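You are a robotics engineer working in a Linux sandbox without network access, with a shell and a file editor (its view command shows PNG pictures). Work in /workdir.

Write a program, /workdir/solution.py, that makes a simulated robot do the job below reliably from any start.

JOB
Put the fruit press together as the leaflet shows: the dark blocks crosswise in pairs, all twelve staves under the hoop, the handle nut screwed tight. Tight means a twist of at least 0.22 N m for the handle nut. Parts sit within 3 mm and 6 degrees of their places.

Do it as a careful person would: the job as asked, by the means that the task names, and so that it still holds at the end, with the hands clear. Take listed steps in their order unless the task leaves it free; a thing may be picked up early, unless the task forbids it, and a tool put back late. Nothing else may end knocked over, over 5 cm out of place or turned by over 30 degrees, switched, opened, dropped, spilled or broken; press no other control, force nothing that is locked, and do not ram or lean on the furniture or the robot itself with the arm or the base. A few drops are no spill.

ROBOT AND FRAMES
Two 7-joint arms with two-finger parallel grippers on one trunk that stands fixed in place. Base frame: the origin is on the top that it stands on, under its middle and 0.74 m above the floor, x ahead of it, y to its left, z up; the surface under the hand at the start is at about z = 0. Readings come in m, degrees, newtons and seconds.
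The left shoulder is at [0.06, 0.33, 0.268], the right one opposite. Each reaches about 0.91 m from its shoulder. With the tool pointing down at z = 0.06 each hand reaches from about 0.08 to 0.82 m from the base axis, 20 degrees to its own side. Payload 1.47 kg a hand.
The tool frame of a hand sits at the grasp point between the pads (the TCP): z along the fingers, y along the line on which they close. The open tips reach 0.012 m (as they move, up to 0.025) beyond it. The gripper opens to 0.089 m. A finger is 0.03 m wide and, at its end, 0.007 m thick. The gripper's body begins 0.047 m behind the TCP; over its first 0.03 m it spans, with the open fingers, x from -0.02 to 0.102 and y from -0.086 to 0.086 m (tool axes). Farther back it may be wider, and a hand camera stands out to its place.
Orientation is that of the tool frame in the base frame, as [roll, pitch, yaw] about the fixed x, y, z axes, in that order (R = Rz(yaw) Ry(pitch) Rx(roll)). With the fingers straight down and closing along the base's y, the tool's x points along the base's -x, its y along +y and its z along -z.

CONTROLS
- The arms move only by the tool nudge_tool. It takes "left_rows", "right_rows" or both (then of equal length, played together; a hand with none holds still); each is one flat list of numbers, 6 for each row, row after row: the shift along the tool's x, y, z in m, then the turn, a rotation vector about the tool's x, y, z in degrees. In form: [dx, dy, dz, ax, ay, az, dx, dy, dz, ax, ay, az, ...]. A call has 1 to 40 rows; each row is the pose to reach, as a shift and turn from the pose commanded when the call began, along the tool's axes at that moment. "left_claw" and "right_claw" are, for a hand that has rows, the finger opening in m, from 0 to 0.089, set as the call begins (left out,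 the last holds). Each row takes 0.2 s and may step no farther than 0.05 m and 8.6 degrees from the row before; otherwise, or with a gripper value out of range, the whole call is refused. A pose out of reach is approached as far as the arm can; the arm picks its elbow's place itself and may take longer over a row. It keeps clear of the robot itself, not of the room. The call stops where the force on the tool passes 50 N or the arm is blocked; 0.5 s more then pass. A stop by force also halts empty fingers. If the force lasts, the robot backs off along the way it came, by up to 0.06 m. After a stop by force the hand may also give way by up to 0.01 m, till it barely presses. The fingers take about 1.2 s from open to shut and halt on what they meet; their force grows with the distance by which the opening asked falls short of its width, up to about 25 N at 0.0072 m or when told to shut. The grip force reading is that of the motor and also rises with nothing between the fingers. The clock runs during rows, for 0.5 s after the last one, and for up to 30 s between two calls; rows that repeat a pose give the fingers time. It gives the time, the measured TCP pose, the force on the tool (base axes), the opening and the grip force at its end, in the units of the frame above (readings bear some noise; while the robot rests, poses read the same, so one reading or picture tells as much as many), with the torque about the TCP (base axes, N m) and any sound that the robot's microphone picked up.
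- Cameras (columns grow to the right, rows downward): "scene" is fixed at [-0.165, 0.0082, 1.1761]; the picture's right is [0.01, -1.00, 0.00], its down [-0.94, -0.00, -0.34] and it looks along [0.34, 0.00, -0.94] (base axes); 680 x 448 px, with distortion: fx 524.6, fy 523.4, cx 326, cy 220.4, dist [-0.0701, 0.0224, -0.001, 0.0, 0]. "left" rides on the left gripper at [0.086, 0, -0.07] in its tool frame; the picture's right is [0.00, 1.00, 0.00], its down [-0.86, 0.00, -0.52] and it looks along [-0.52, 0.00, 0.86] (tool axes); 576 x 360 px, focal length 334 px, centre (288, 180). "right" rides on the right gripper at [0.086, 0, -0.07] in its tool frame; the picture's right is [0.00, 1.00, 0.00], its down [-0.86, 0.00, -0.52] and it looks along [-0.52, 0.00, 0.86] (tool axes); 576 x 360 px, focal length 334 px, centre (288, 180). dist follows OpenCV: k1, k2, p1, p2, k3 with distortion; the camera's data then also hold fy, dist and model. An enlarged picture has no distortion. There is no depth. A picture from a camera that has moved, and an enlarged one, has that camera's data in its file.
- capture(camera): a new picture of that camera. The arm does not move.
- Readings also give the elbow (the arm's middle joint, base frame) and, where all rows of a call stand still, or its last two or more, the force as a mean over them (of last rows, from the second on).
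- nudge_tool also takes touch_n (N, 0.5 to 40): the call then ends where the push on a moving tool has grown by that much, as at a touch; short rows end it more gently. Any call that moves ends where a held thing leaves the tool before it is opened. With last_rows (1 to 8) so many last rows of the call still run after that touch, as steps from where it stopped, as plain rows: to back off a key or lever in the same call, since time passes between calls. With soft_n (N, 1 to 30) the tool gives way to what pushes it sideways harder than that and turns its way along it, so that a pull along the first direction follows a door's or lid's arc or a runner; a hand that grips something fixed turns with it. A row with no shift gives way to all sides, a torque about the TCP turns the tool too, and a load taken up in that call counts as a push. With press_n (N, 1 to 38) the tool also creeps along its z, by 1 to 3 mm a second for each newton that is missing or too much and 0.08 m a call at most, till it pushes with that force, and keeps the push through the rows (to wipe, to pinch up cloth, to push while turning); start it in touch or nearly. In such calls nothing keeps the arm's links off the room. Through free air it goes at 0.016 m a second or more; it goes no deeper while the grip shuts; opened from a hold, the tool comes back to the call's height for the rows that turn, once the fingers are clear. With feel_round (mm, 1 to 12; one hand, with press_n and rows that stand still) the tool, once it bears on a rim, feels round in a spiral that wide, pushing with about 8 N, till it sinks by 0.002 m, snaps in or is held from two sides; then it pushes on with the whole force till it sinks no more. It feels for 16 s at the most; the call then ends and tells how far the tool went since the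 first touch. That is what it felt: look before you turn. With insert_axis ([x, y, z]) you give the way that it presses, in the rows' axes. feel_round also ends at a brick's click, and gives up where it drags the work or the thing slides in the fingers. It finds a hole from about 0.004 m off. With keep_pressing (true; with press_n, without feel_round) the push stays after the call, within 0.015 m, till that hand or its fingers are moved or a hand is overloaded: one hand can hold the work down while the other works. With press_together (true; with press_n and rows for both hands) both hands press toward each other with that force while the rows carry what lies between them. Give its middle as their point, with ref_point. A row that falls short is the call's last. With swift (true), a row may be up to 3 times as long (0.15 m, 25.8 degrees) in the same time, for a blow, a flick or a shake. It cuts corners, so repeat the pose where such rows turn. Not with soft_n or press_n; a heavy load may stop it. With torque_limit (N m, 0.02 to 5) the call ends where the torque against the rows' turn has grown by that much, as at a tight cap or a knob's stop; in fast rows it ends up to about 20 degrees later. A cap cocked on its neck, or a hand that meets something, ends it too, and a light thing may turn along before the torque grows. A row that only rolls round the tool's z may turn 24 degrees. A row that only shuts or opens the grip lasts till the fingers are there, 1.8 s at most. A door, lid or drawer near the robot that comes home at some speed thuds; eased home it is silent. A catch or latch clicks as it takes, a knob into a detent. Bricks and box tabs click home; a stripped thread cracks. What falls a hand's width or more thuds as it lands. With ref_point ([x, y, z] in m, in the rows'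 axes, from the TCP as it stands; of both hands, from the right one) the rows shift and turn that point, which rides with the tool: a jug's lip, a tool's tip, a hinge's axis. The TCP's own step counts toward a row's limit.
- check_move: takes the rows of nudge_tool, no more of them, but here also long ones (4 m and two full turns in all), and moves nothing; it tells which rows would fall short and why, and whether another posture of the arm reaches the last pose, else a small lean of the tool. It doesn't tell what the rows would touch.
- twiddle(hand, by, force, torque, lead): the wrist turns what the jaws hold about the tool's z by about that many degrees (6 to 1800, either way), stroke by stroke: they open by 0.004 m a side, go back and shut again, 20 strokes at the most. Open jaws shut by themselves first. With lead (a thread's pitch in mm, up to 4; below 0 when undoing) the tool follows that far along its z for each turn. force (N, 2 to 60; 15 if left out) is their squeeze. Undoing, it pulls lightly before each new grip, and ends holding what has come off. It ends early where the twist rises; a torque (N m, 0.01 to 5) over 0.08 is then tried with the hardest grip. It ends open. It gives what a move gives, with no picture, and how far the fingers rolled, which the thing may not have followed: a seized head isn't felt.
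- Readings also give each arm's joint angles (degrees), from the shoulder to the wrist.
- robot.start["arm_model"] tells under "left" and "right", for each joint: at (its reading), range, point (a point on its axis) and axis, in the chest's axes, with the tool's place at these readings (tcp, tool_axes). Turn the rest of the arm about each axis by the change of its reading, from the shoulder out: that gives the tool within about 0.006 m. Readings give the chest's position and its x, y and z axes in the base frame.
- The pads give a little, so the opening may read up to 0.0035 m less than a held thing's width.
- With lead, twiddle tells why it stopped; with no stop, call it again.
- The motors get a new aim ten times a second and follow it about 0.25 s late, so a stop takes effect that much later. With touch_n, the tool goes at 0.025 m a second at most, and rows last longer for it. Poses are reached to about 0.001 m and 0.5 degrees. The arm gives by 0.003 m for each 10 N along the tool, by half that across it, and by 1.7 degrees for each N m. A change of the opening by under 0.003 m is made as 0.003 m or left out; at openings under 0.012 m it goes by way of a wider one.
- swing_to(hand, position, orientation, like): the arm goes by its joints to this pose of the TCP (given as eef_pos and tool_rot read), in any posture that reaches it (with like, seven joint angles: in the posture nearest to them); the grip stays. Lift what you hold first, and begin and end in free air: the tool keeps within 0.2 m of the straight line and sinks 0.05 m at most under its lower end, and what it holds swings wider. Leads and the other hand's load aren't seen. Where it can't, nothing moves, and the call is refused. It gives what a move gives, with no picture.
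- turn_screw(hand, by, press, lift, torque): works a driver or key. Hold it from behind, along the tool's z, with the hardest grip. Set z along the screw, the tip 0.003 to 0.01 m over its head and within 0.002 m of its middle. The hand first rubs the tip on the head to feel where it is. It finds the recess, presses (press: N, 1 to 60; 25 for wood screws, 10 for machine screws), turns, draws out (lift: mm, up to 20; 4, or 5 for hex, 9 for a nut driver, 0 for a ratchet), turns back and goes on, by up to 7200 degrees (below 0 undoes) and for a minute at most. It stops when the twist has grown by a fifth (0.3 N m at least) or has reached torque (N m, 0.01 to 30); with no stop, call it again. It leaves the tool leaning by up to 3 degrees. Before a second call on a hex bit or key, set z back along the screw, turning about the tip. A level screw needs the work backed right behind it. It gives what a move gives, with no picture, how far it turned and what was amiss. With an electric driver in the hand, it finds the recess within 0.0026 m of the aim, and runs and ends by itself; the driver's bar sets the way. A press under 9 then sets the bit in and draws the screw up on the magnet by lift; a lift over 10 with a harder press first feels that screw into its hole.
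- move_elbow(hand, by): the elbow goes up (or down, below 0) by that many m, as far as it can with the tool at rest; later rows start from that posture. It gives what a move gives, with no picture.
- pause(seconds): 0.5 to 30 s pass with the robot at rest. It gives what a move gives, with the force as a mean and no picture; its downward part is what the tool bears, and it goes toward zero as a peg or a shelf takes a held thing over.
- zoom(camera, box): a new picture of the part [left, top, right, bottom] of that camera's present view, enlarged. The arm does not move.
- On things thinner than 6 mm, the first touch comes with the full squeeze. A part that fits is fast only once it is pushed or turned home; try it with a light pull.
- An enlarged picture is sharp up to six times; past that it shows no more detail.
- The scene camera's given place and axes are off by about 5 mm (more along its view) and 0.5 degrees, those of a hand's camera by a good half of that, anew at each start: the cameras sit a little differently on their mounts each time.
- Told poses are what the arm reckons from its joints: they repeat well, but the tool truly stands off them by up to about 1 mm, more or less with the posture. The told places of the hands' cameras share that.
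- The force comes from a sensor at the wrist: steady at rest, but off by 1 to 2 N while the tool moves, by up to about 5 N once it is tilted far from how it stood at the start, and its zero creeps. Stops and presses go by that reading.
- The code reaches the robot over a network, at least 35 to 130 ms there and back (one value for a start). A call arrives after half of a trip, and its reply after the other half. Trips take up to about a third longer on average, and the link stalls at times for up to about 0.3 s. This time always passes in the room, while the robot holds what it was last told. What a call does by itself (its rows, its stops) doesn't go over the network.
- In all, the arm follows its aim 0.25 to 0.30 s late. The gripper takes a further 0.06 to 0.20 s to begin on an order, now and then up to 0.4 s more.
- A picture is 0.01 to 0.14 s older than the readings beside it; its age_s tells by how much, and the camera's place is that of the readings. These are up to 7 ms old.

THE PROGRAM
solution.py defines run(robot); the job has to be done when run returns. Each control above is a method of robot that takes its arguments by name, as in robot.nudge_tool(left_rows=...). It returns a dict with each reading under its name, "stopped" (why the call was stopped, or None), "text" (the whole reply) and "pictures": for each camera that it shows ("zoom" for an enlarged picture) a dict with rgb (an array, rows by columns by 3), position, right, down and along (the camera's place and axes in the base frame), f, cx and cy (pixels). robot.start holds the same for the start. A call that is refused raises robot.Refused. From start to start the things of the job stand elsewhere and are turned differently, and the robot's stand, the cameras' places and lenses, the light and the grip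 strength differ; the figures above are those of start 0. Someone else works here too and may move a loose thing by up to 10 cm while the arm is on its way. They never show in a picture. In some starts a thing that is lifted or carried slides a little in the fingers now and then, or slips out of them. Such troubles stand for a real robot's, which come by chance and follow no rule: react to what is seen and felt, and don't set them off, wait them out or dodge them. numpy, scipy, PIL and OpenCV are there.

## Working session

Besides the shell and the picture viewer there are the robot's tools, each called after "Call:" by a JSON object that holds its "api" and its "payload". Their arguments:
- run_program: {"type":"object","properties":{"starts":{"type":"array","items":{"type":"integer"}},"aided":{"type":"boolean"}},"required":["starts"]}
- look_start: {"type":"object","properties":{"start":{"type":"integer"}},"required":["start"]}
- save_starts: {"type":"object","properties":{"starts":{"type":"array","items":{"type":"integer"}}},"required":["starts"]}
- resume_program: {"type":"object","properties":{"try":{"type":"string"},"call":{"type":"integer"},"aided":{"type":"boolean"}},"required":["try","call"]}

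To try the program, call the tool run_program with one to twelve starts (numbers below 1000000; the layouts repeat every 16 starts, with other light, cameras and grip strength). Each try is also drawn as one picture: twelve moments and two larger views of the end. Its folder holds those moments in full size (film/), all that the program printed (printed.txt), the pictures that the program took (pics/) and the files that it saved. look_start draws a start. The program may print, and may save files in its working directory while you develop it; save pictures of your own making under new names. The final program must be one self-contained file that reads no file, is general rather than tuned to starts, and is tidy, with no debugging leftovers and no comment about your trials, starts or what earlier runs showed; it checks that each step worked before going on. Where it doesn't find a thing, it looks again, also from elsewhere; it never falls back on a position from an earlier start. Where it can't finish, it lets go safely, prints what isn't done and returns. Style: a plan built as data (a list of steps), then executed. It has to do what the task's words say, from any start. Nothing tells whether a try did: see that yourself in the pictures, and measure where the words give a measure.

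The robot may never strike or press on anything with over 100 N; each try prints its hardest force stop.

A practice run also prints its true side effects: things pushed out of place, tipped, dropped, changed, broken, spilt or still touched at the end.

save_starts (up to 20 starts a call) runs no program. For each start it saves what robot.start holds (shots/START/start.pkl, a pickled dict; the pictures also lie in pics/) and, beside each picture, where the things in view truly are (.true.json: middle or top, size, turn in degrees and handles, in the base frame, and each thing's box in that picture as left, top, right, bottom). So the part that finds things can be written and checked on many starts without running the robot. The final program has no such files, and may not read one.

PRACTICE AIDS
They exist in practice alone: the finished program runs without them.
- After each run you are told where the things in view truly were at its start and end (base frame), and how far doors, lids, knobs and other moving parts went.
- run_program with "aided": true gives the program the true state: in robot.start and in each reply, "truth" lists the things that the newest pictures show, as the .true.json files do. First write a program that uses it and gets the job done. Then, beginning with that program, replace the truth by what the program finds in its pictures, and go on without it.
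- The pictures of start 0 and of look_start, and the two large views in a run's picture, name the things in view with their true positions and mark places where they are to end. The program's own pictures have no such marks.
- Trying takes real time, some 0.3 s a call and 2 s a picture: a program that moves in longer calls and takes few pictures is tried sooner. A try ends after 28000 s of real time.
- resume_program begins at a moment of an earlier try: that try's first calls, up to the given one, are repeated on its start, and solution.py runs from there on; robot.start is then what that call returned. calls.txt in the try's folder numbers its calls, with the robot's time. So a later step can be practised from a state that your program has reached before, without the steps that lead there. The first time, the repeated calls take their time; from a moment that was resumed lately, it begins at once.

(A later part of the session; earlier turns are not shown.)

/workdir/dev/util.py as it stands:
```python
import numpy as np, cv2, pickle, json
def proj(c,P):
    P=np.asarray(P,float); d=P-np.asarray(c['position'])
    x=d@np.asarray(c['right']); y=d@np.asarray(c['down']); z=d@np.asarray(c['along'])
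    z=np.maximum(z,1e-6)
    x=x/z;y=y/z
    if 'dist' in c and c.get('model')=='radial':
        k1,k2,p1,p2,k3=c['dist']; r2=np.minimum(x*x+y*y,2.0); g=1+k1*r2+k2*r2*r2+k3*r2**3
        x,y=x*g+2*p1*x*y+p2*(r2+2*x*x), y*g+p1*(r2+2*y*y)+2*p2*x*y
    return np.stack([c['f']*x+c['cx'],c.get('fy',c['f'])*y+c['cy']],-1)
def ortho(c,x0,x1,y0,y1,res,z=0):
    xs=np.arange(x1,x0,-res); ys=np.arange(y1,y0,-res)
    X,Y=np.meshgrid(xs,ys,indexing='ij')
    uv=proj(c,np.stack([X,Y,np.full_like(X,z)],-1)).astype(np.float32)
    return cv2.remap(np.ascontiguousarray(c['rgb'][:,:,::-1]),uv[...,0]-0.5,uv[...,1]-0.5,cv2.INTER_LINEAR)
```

View /workdir/tmp/m0.png

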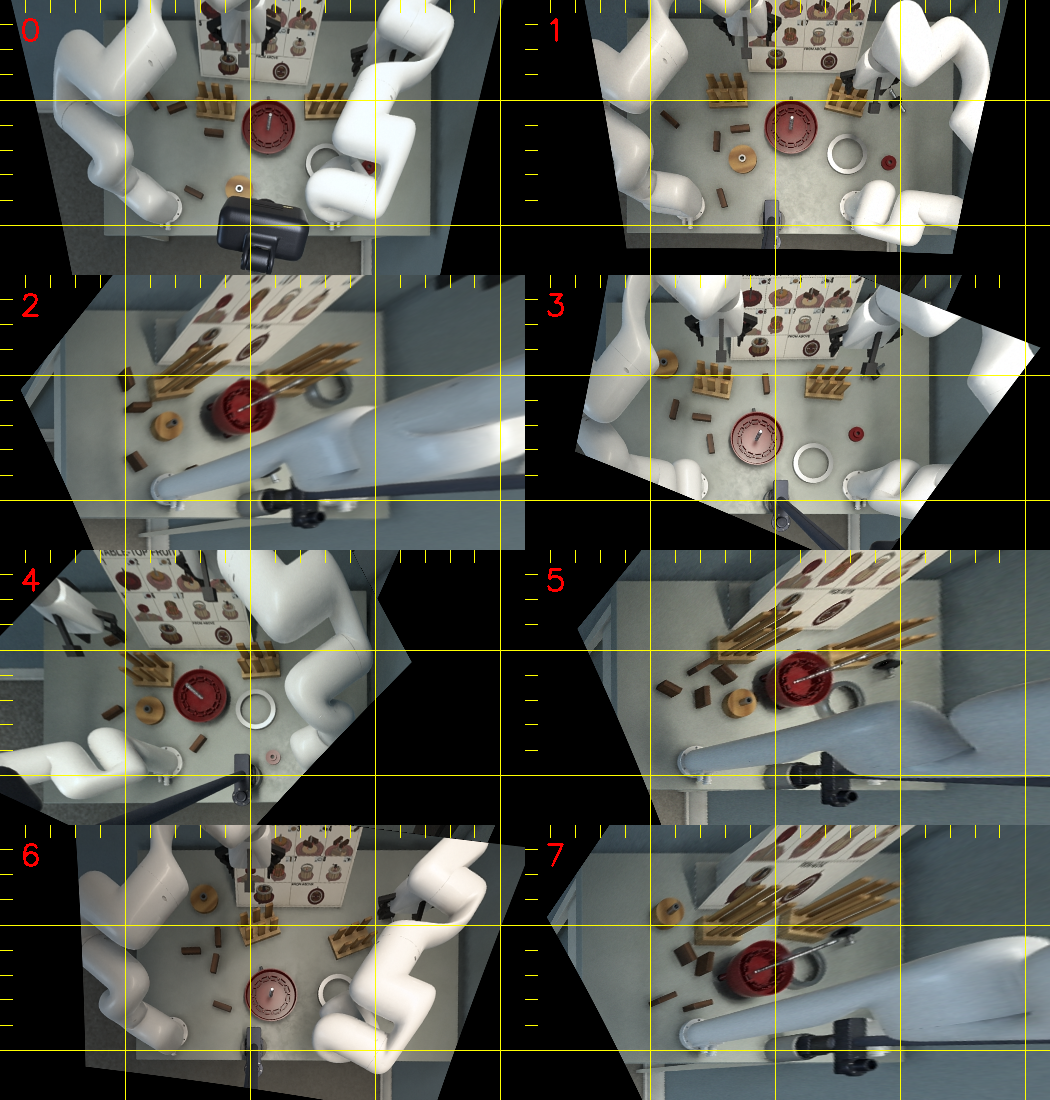

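View /workdir/tmp/m1.png

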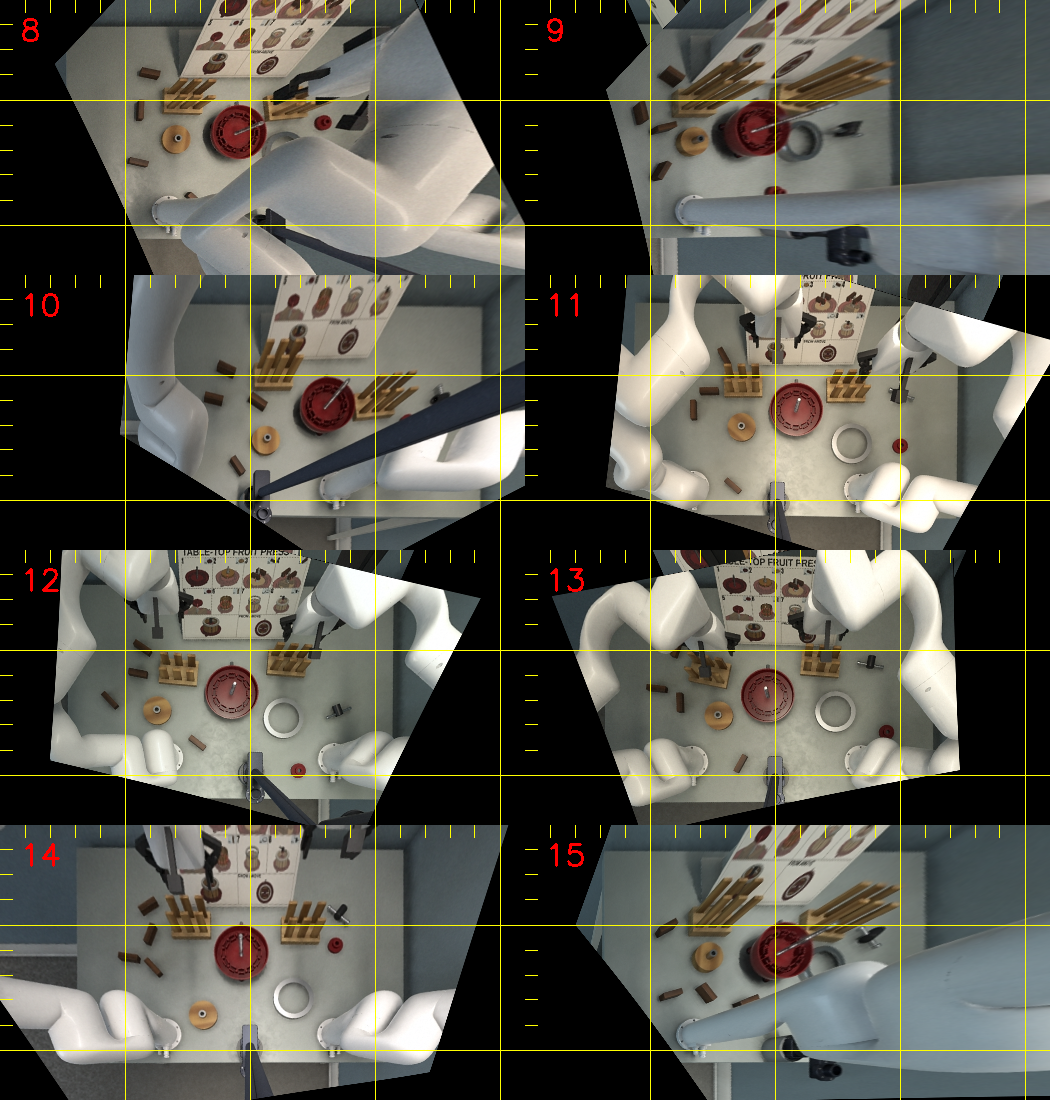

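```bash
cd /workdir; cat > dev/k0.py <<'EOF'
import sys; sys.path.insert(0,'dev')
from util import *
from scipy.spatial.transform import Rotation as Rot
np.set_printoptions(precision=4,suppress=True,linewidth=160)
def fk(m,q):
    R=np.eye(3);t=np.zeros(3);P=[];A=[]
    for i in range(7):
        a=np.array(m['axis'][i]);a/=np.linalg.norm(a);p=np.array(m['point'][i])
        P.append(R@p+t);A.append(R@a)
        Ri=Rot.from_rotvec(a*np.radians(q[i]-m['at'][i])).as_matrix()
        t=t+R@(p-Ri@p);R=R@Ri
    return np.array(P),np.array(A),R@np.array(m['tcp'])+t,R@np.array(m['tool_axes']).T
if __name__=='__main__':
  for i in (0,5,12):
    s=pickle.load(open(f'shots/{i}/start.pkl','rb'))
    for h in ('left','right'):
        P,A,t,R=fk(s['arm_model'][h],[0]*7)
        print(i,h);print(np.hstack([P,A]));print(t);print(R)
  s=pickle.load(open(f'shots/12/start.pkl','rb'))
  for q in ([139.1,-24.7,-99.3,112.2,-3.3,87.0,-135.2],[123.8, -73.0, -45.3, 131.1, -45.7, 108.5, -90.5]):
    print(fk(s['arm_model']['left'],q)[2]+[0,0,.268])
EOF
python3 dev/k0.py
```

```text
0 left
[[ 0.06    0.33    0.      0.      0.     -1.    ]
 [ 0.06    0.33    0.      0.      1.      0.    ]
 [ 0.06    0.3299  0.2931 -0.     -0.     -1.    ]
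 [ 0.1125  0.33    0.2931  0.0001  1.     -0.    ]
 [ 0.0349  0.33    0.6356  0.     -0.     -1.    ]
 [ 0.0349  0.33    0.6356 -0.0001  1.     -0.    ]
 [-0.0411  0.33    0.7326 -0.0001 -0.     -1.    ]]
[-0.0412  0.3301  0.8824]
[[-1.      0.0001  0.0001]
 [-0.0001 -1.      0.    ]
 [ 0.0001  0.      1.    ]]
0 right
[[ 0.06   -0.33    0.      0.      0.      1.    ]
 [ 0.06   -0.33    0.      0.0001  1.      0.    ]
 [ 0.06   -0.33    0.293  -0.      0.      1.    ]
 [ 0.1125 -0.33    0.293  -0.      1.      0.0001]
 [ 0.0349 -0.3301  0.6356  0.     -0.0001  1.    ]
 [ 0.0349 -0.3301  0.6356 -0.      1.      0.0001]
 [-0.0411 -0.33    0.7325  0.     -0.0001  1.    ]]
[-0.041  -0.3301  0.8823]
[[-1.     -0.0001  0.    ]
 [ 0.0001 -1.     -0.0001]
 [ 0.     -0.0001  1.    ]]
5 left
[[ 0.06    0.33    0.      0.      0.     -1.    ]
 [ 0.06    0.33    0.      0.0001  1.      0.    ]
 [ 0.06    0.3301  0.293   0.0001  0.     -1.    ]
 [ 0.1125  0.33    0.2931  0.0001  1.      0.0001]
 [ 0.035   0.33    0.6356  0.0001  0.     -1.    ]
 [ 0.035   0.33    0.6356  0.0001  1.      0.0001]
 [-0.041   0.3299  0.7327 -0.      0.0001 -1.    ]]
[-0.041   0.3298  0.8824]
[[-1.     -0.0002  0.    ]
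 [ 0.0002 -1.     -0.0001]
 [ 0.     -0.0001  1.    ]]
5 right
[[ 0.06   -0.33    0.      0.      0.      1.    ]
 [ 0.06   -0.33    0.     -0.      1.      0.    ]
 [ 0.06   -0.33    0.293   0.     -0.      1.    ]
 [ 0.1125 -0.33    0.293  -0.      1.      0.    ]
 [ 0.0349 -0.33    0.6355  0.     -0.0001  1.    ]
 [ 0.0349 -0.33    0.6355  0.      1.      0.0001]
 [-0.0411 -0.3299  0.7326 -0.0001 -0.0002  1.    ]]
[-0.0411 -0.3299  0.8824]
[[-1.     -0.0001 -0.0001]
 [ 0.0001 -1.     -0.0002]
 [-0.0001 -0.0002  1.    ]]
12 left
[[ 0.06    0.33    0.      0.      0.     -1.    ]
 [ 0.06    0.33    0.      0.      1.      0.    ]
 [ 0.06    0.33    0.293   0.     -0.0001 -1.    ]
 [ 0.1125  0.33    0.2931 -0.      1.     -0.    ]
 [ 0.035   0.33    0.6357  0.     -0.0001 -1.    ]
 [ 0.035   0.33    0.6357 -0.0001  1.     -0.0001]
 [-0.041   0.3299  0.7327  0.0001 -0.0001 -1.    ]]
[-0.0409  0.33    0.8825]
[[-1.      0.0001 -0.0001]
 [-0.0001 -1.      0.0001]
 [-0.0001  0.0001  1.    ]]
12 right
[[ 0.06   -0.33    0.      0.      0.      1.    ]
 [ 0.06   -0.33    0.      0.0001  1.      0.    ]
 [ 0.0601 -0.33    0.293   0.0001 -0.      1.    ]
 [ 0.1126 -0.33    0.293   0.      1.      0.0001]
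 [ 0.035  -0.33    0.6355  0.0001 -0.0001  1.    ]
 [ 0.035  -0.33    0.6355  0.      1.      0.0001]
 [-0.0409 -0.33    0.7325  0.     -0.0001  1.    ]]
[-0.0409 -0.3301  0.8823]
[[-1.     -0.0001  0.    ]
 [ 0.0001 -1.     -0.0001]
 [ 0.     -0.0001  1.    ]]
[0.356  0.0805 0.2157]
[0.3    0.1503 0.3012]
```

```bash
cd /workdir; cat > dev/k1.py <<'EOF'
import sys; sys.path.insert(0,'dev')
from k0 import *
def frames(m,q):
    # transforms of links relative to zero pose
    P,A,t,Rt=fk(m,[0]*7); P=P+[0,0,.268]
    R=np.eye(3);tt=np.zeros(3);out=[(R,tt)]
    for i in range(7):
        Ri=Rot.from_rotvec(A[i]*np.radians(q[i])).as_matrix()
        tt=tt+R@(P[i]-Ri@P[i]);R=R@Ri;out.append((R,tt))
    return out,P[0]
def draw(i,caps,sc=2):
    s=pickle.load(open(f'shots/{i}/start.pkl','rb'));c=s['pictures']['scene']
    im=cv2.resize(c['rgb'][:,:,::-1],None,fx=sc,fy=sc,interpolation=cv2.INTER_CUBIC)
    cols=[(0,0,255),(0,160,255),(0,255,255),(0,255,0),(255,255,0),(255,0,0),(255,0,255),(0,0,0)]
    for h in('left','right'):
        F,S=frames(s['arm_model'][h],s[h+'_joint angles'])
        for l,a,b,r in caps:
            R,t=F[l]; sg=-1 if h=='left' else 1
            pts=[R@(S+np.array(p)*[1,sg,1])+t for p in(a,b)]
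            uv=proj(c,pts)*sc
            rad=[r*c['f']*sc/((p-c['position'])@c['along']) for p in pts]
            mk=np.zeros(im.shape[:2],np.uint8)
            for k in np.linspace(0,1,20):
                u=uv[0]*k+uv[1]*(1-k); cv2.circle(mk,(int(u[0]),int(u[1])),max(1,int(rad[0]*k+rad[1]*(1-k))),1,-1)
            cs,_=cv2.findContours(mk,cv2.RETR_EXTERNAL,cv2.CHAIN_APPROX_NONE)
            cv2.drawContours(im,cs,-1,cols[l],1)
    return im
if __name__=='__main__':
    caps=[(0,(0,0,-.268),(0,0,0),.001),(1,(0,0,0),(0,.1,0),.003),(2,(0,0,0),(0,0,.293),.001),(3,(.0525,0,.293),(.0525,.1,.293),.003),(4,(.0525,0,.293),(-.025,0,.293),.001),(4,(-.025,0,.293),(-.025,0,.6355),.001),(5,(-.025,0,.6355),(-.025,.1,.6355),.003),(6,(-.101,0,.6355),(-.101,0,.88),.001)]
    cv2.imwrite('tmp/a.png',np.vstack([draw(0,caps),draw(4,caps)]))
    cv2.imwrite('tmp/b.png',np.vstack([draw(13,caps),draw(2,caps)]))
EOF
python3 dev/k1.py
```

```text
(no output)
```

View /workdir/tmp/a.png

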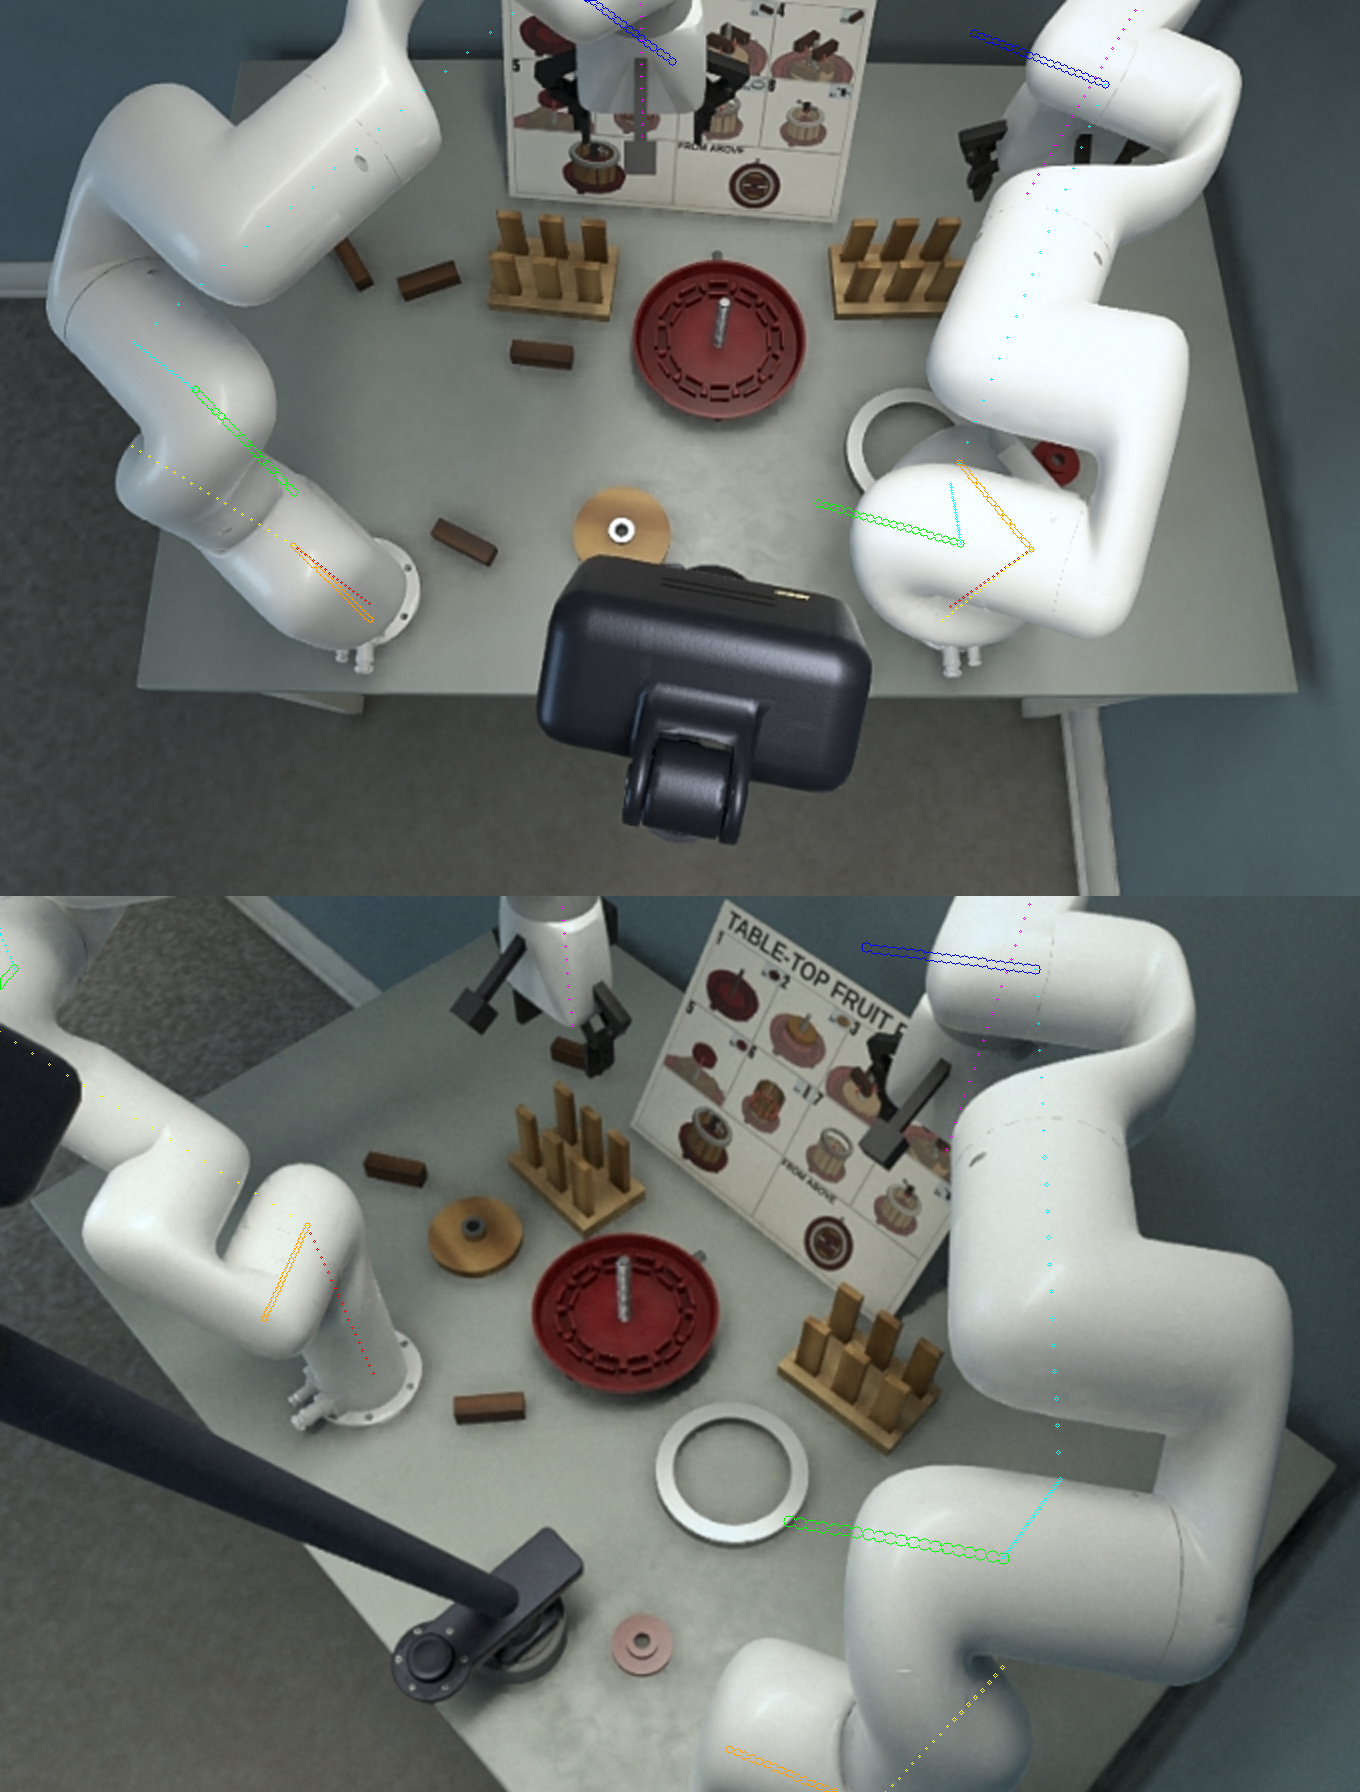

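View /workdir/tmp/b.png

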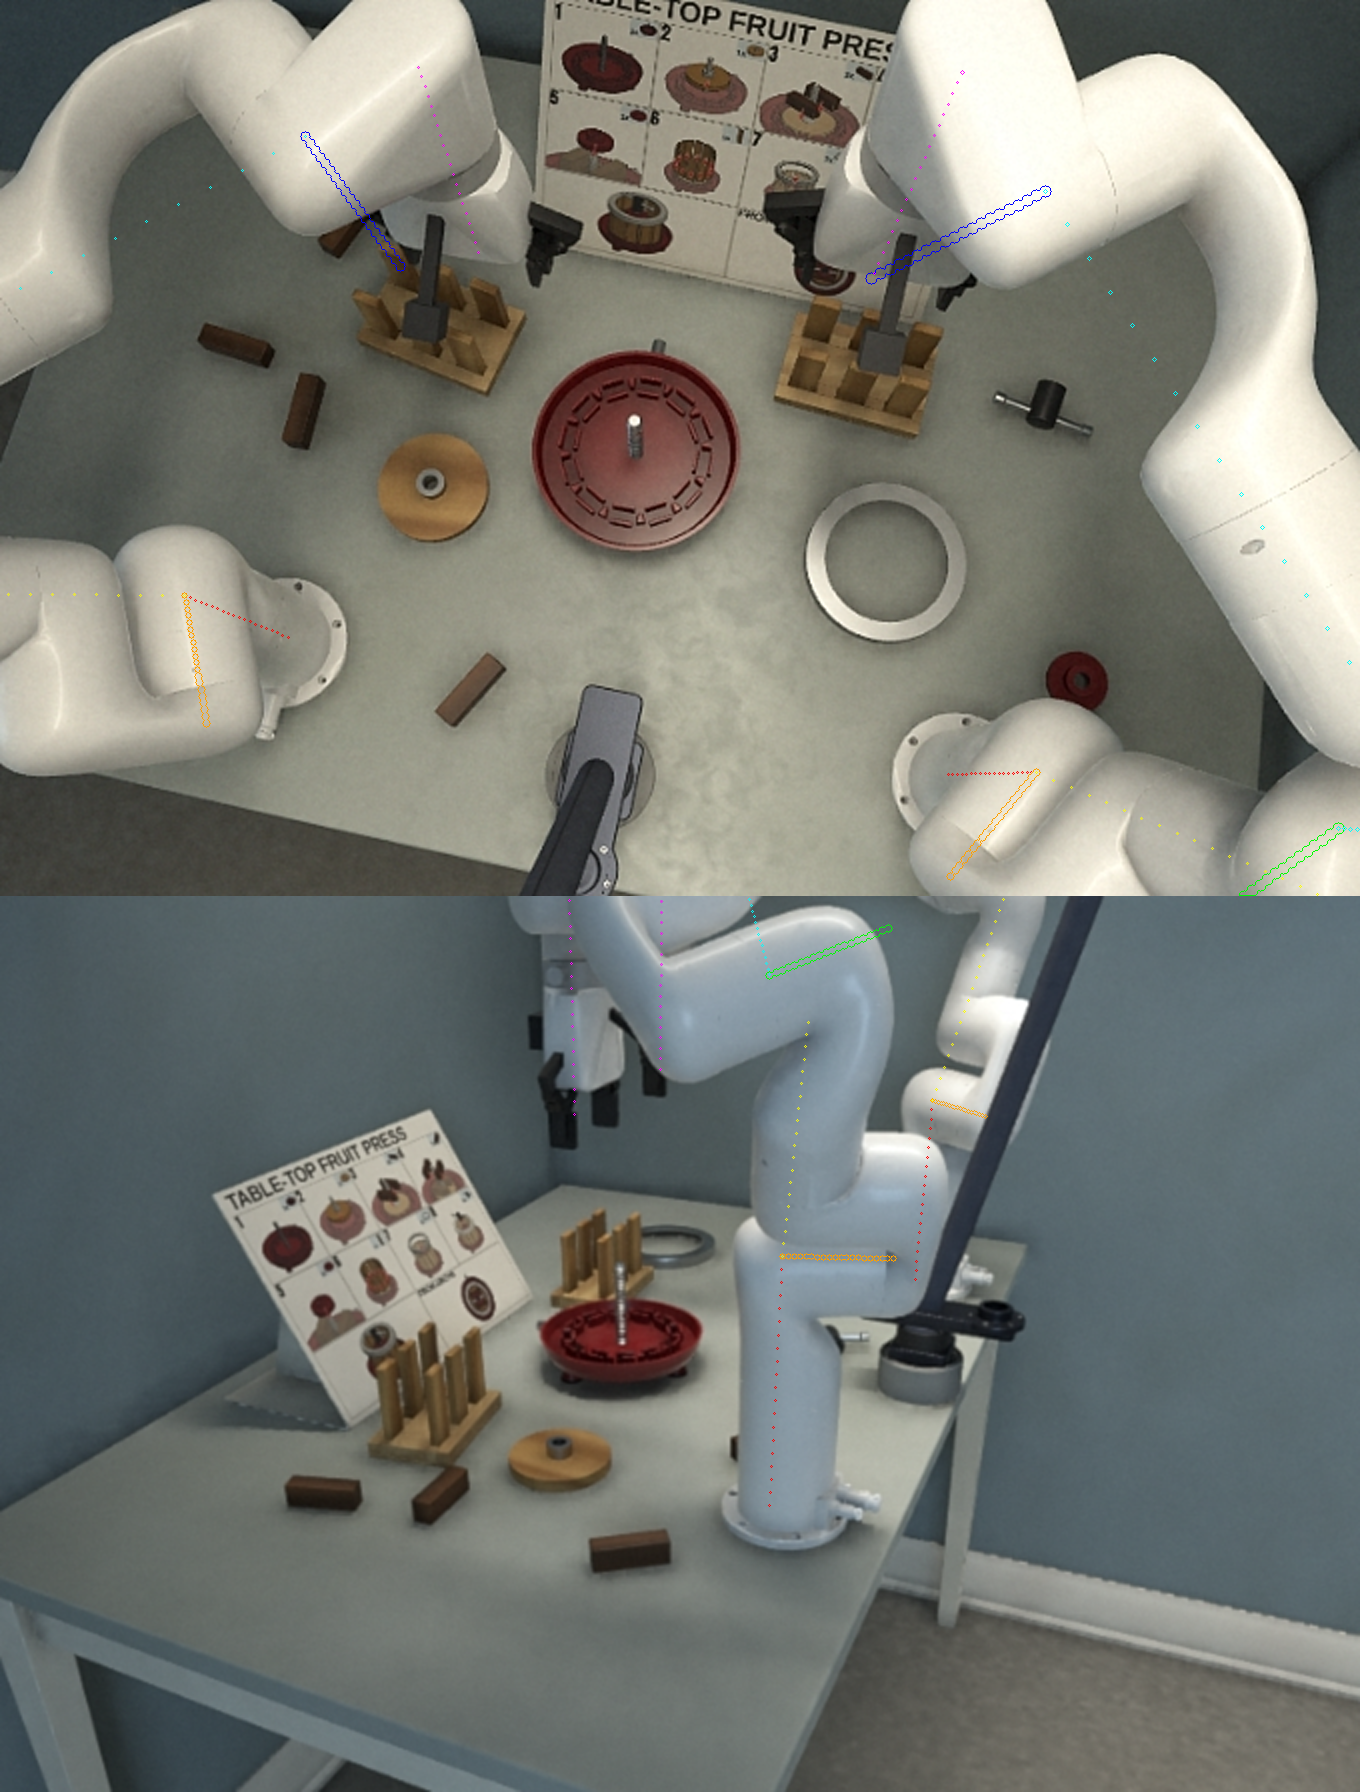

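```bash
cd /workdir; cat > dev/k2.py <<'EOF'
import sys; sys.path.insert(0,'dev')
from k1 import *
caps=[(0,(0,0,-.268),(0,0,0),.05),(1,(0,0,0),(0,.08,0),.048),
(2,(0,.085,0),(0,.085,.11),.043),(2,(0,.08,.11),(0,0,.11),.05),(2,(0,0,.11),(0,0,.2),.048),
(3,(0,0,.2),(.0525,0.01,.293),.05),(3,(.0525,0.01,.293),(.0525,-.075,.293),.045),
(4,(.0525,-.08,.293),(-.025,-.08,.375),.042),(4,(-.025,-.075,.375),(-.025,0,.375),.045),(4,(-.025,0,.375),(-.025,0,.5),.045),
(5,(-.025,0,.5),(-.025,-.065,.59),.035),(5,(-.025,-.06,.6355),(-.025,0.01,.6355),.042),
(6,(-.025,0,.6355),(-.101,0,.62),.045),(6,(-.101,0,.61),(-.101,0,.72),.043)]
cv2.imwrite('tmp/a.png',np.vstack([draw(0,caps),draw(4,caps)]))
cv2.imwrite('tmp/b.png',np.vstack([draw(13,caps),draw(5,caps)]))
s=pickle.load(open(f'shots/12/start.pkl','rb'))
F,S=frames(s['arm_model']['right'],[40.8, -51.6, -19.7, 130.9, -14.9, 96.0, -164.1])
print(min((F[l][0]@(S+np.array(p))+F[l][1])[1]-r for l,a,b,r in caps for p in (a,b)))
for i in range(16):
    s=pickle.load(open(f'shots/{i}/start.pkl','rb'))
    F,S=frames(s['arm_model']['right'],s['right_joint angles'])
    print(i,min((F[l][0]@(S+np.array(p))+F[l][1])[1]-r for l,a,b,r in caps for p in (a,b)))
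EOF
python3 dev/k2.py
```

```text
-0.5833037062201555
0 -0.4095251884425069
1 -0.6140538042670339
2 -0.48383411832239503
3 -0.476197169376454
4 -0.3969892306844729
5 -0.6162509856165899
6 -0.4670888098946444
7 -0.45552513254909727
8 -0.4512579121375909
9 -0.44845873314101997
10 -0.6238648280549987
11 -0.5820594087881712
12 -0.46397514796650446
13 -0.49597463383301
14 -0.512398912802175
15 -0.5375857648064607
```

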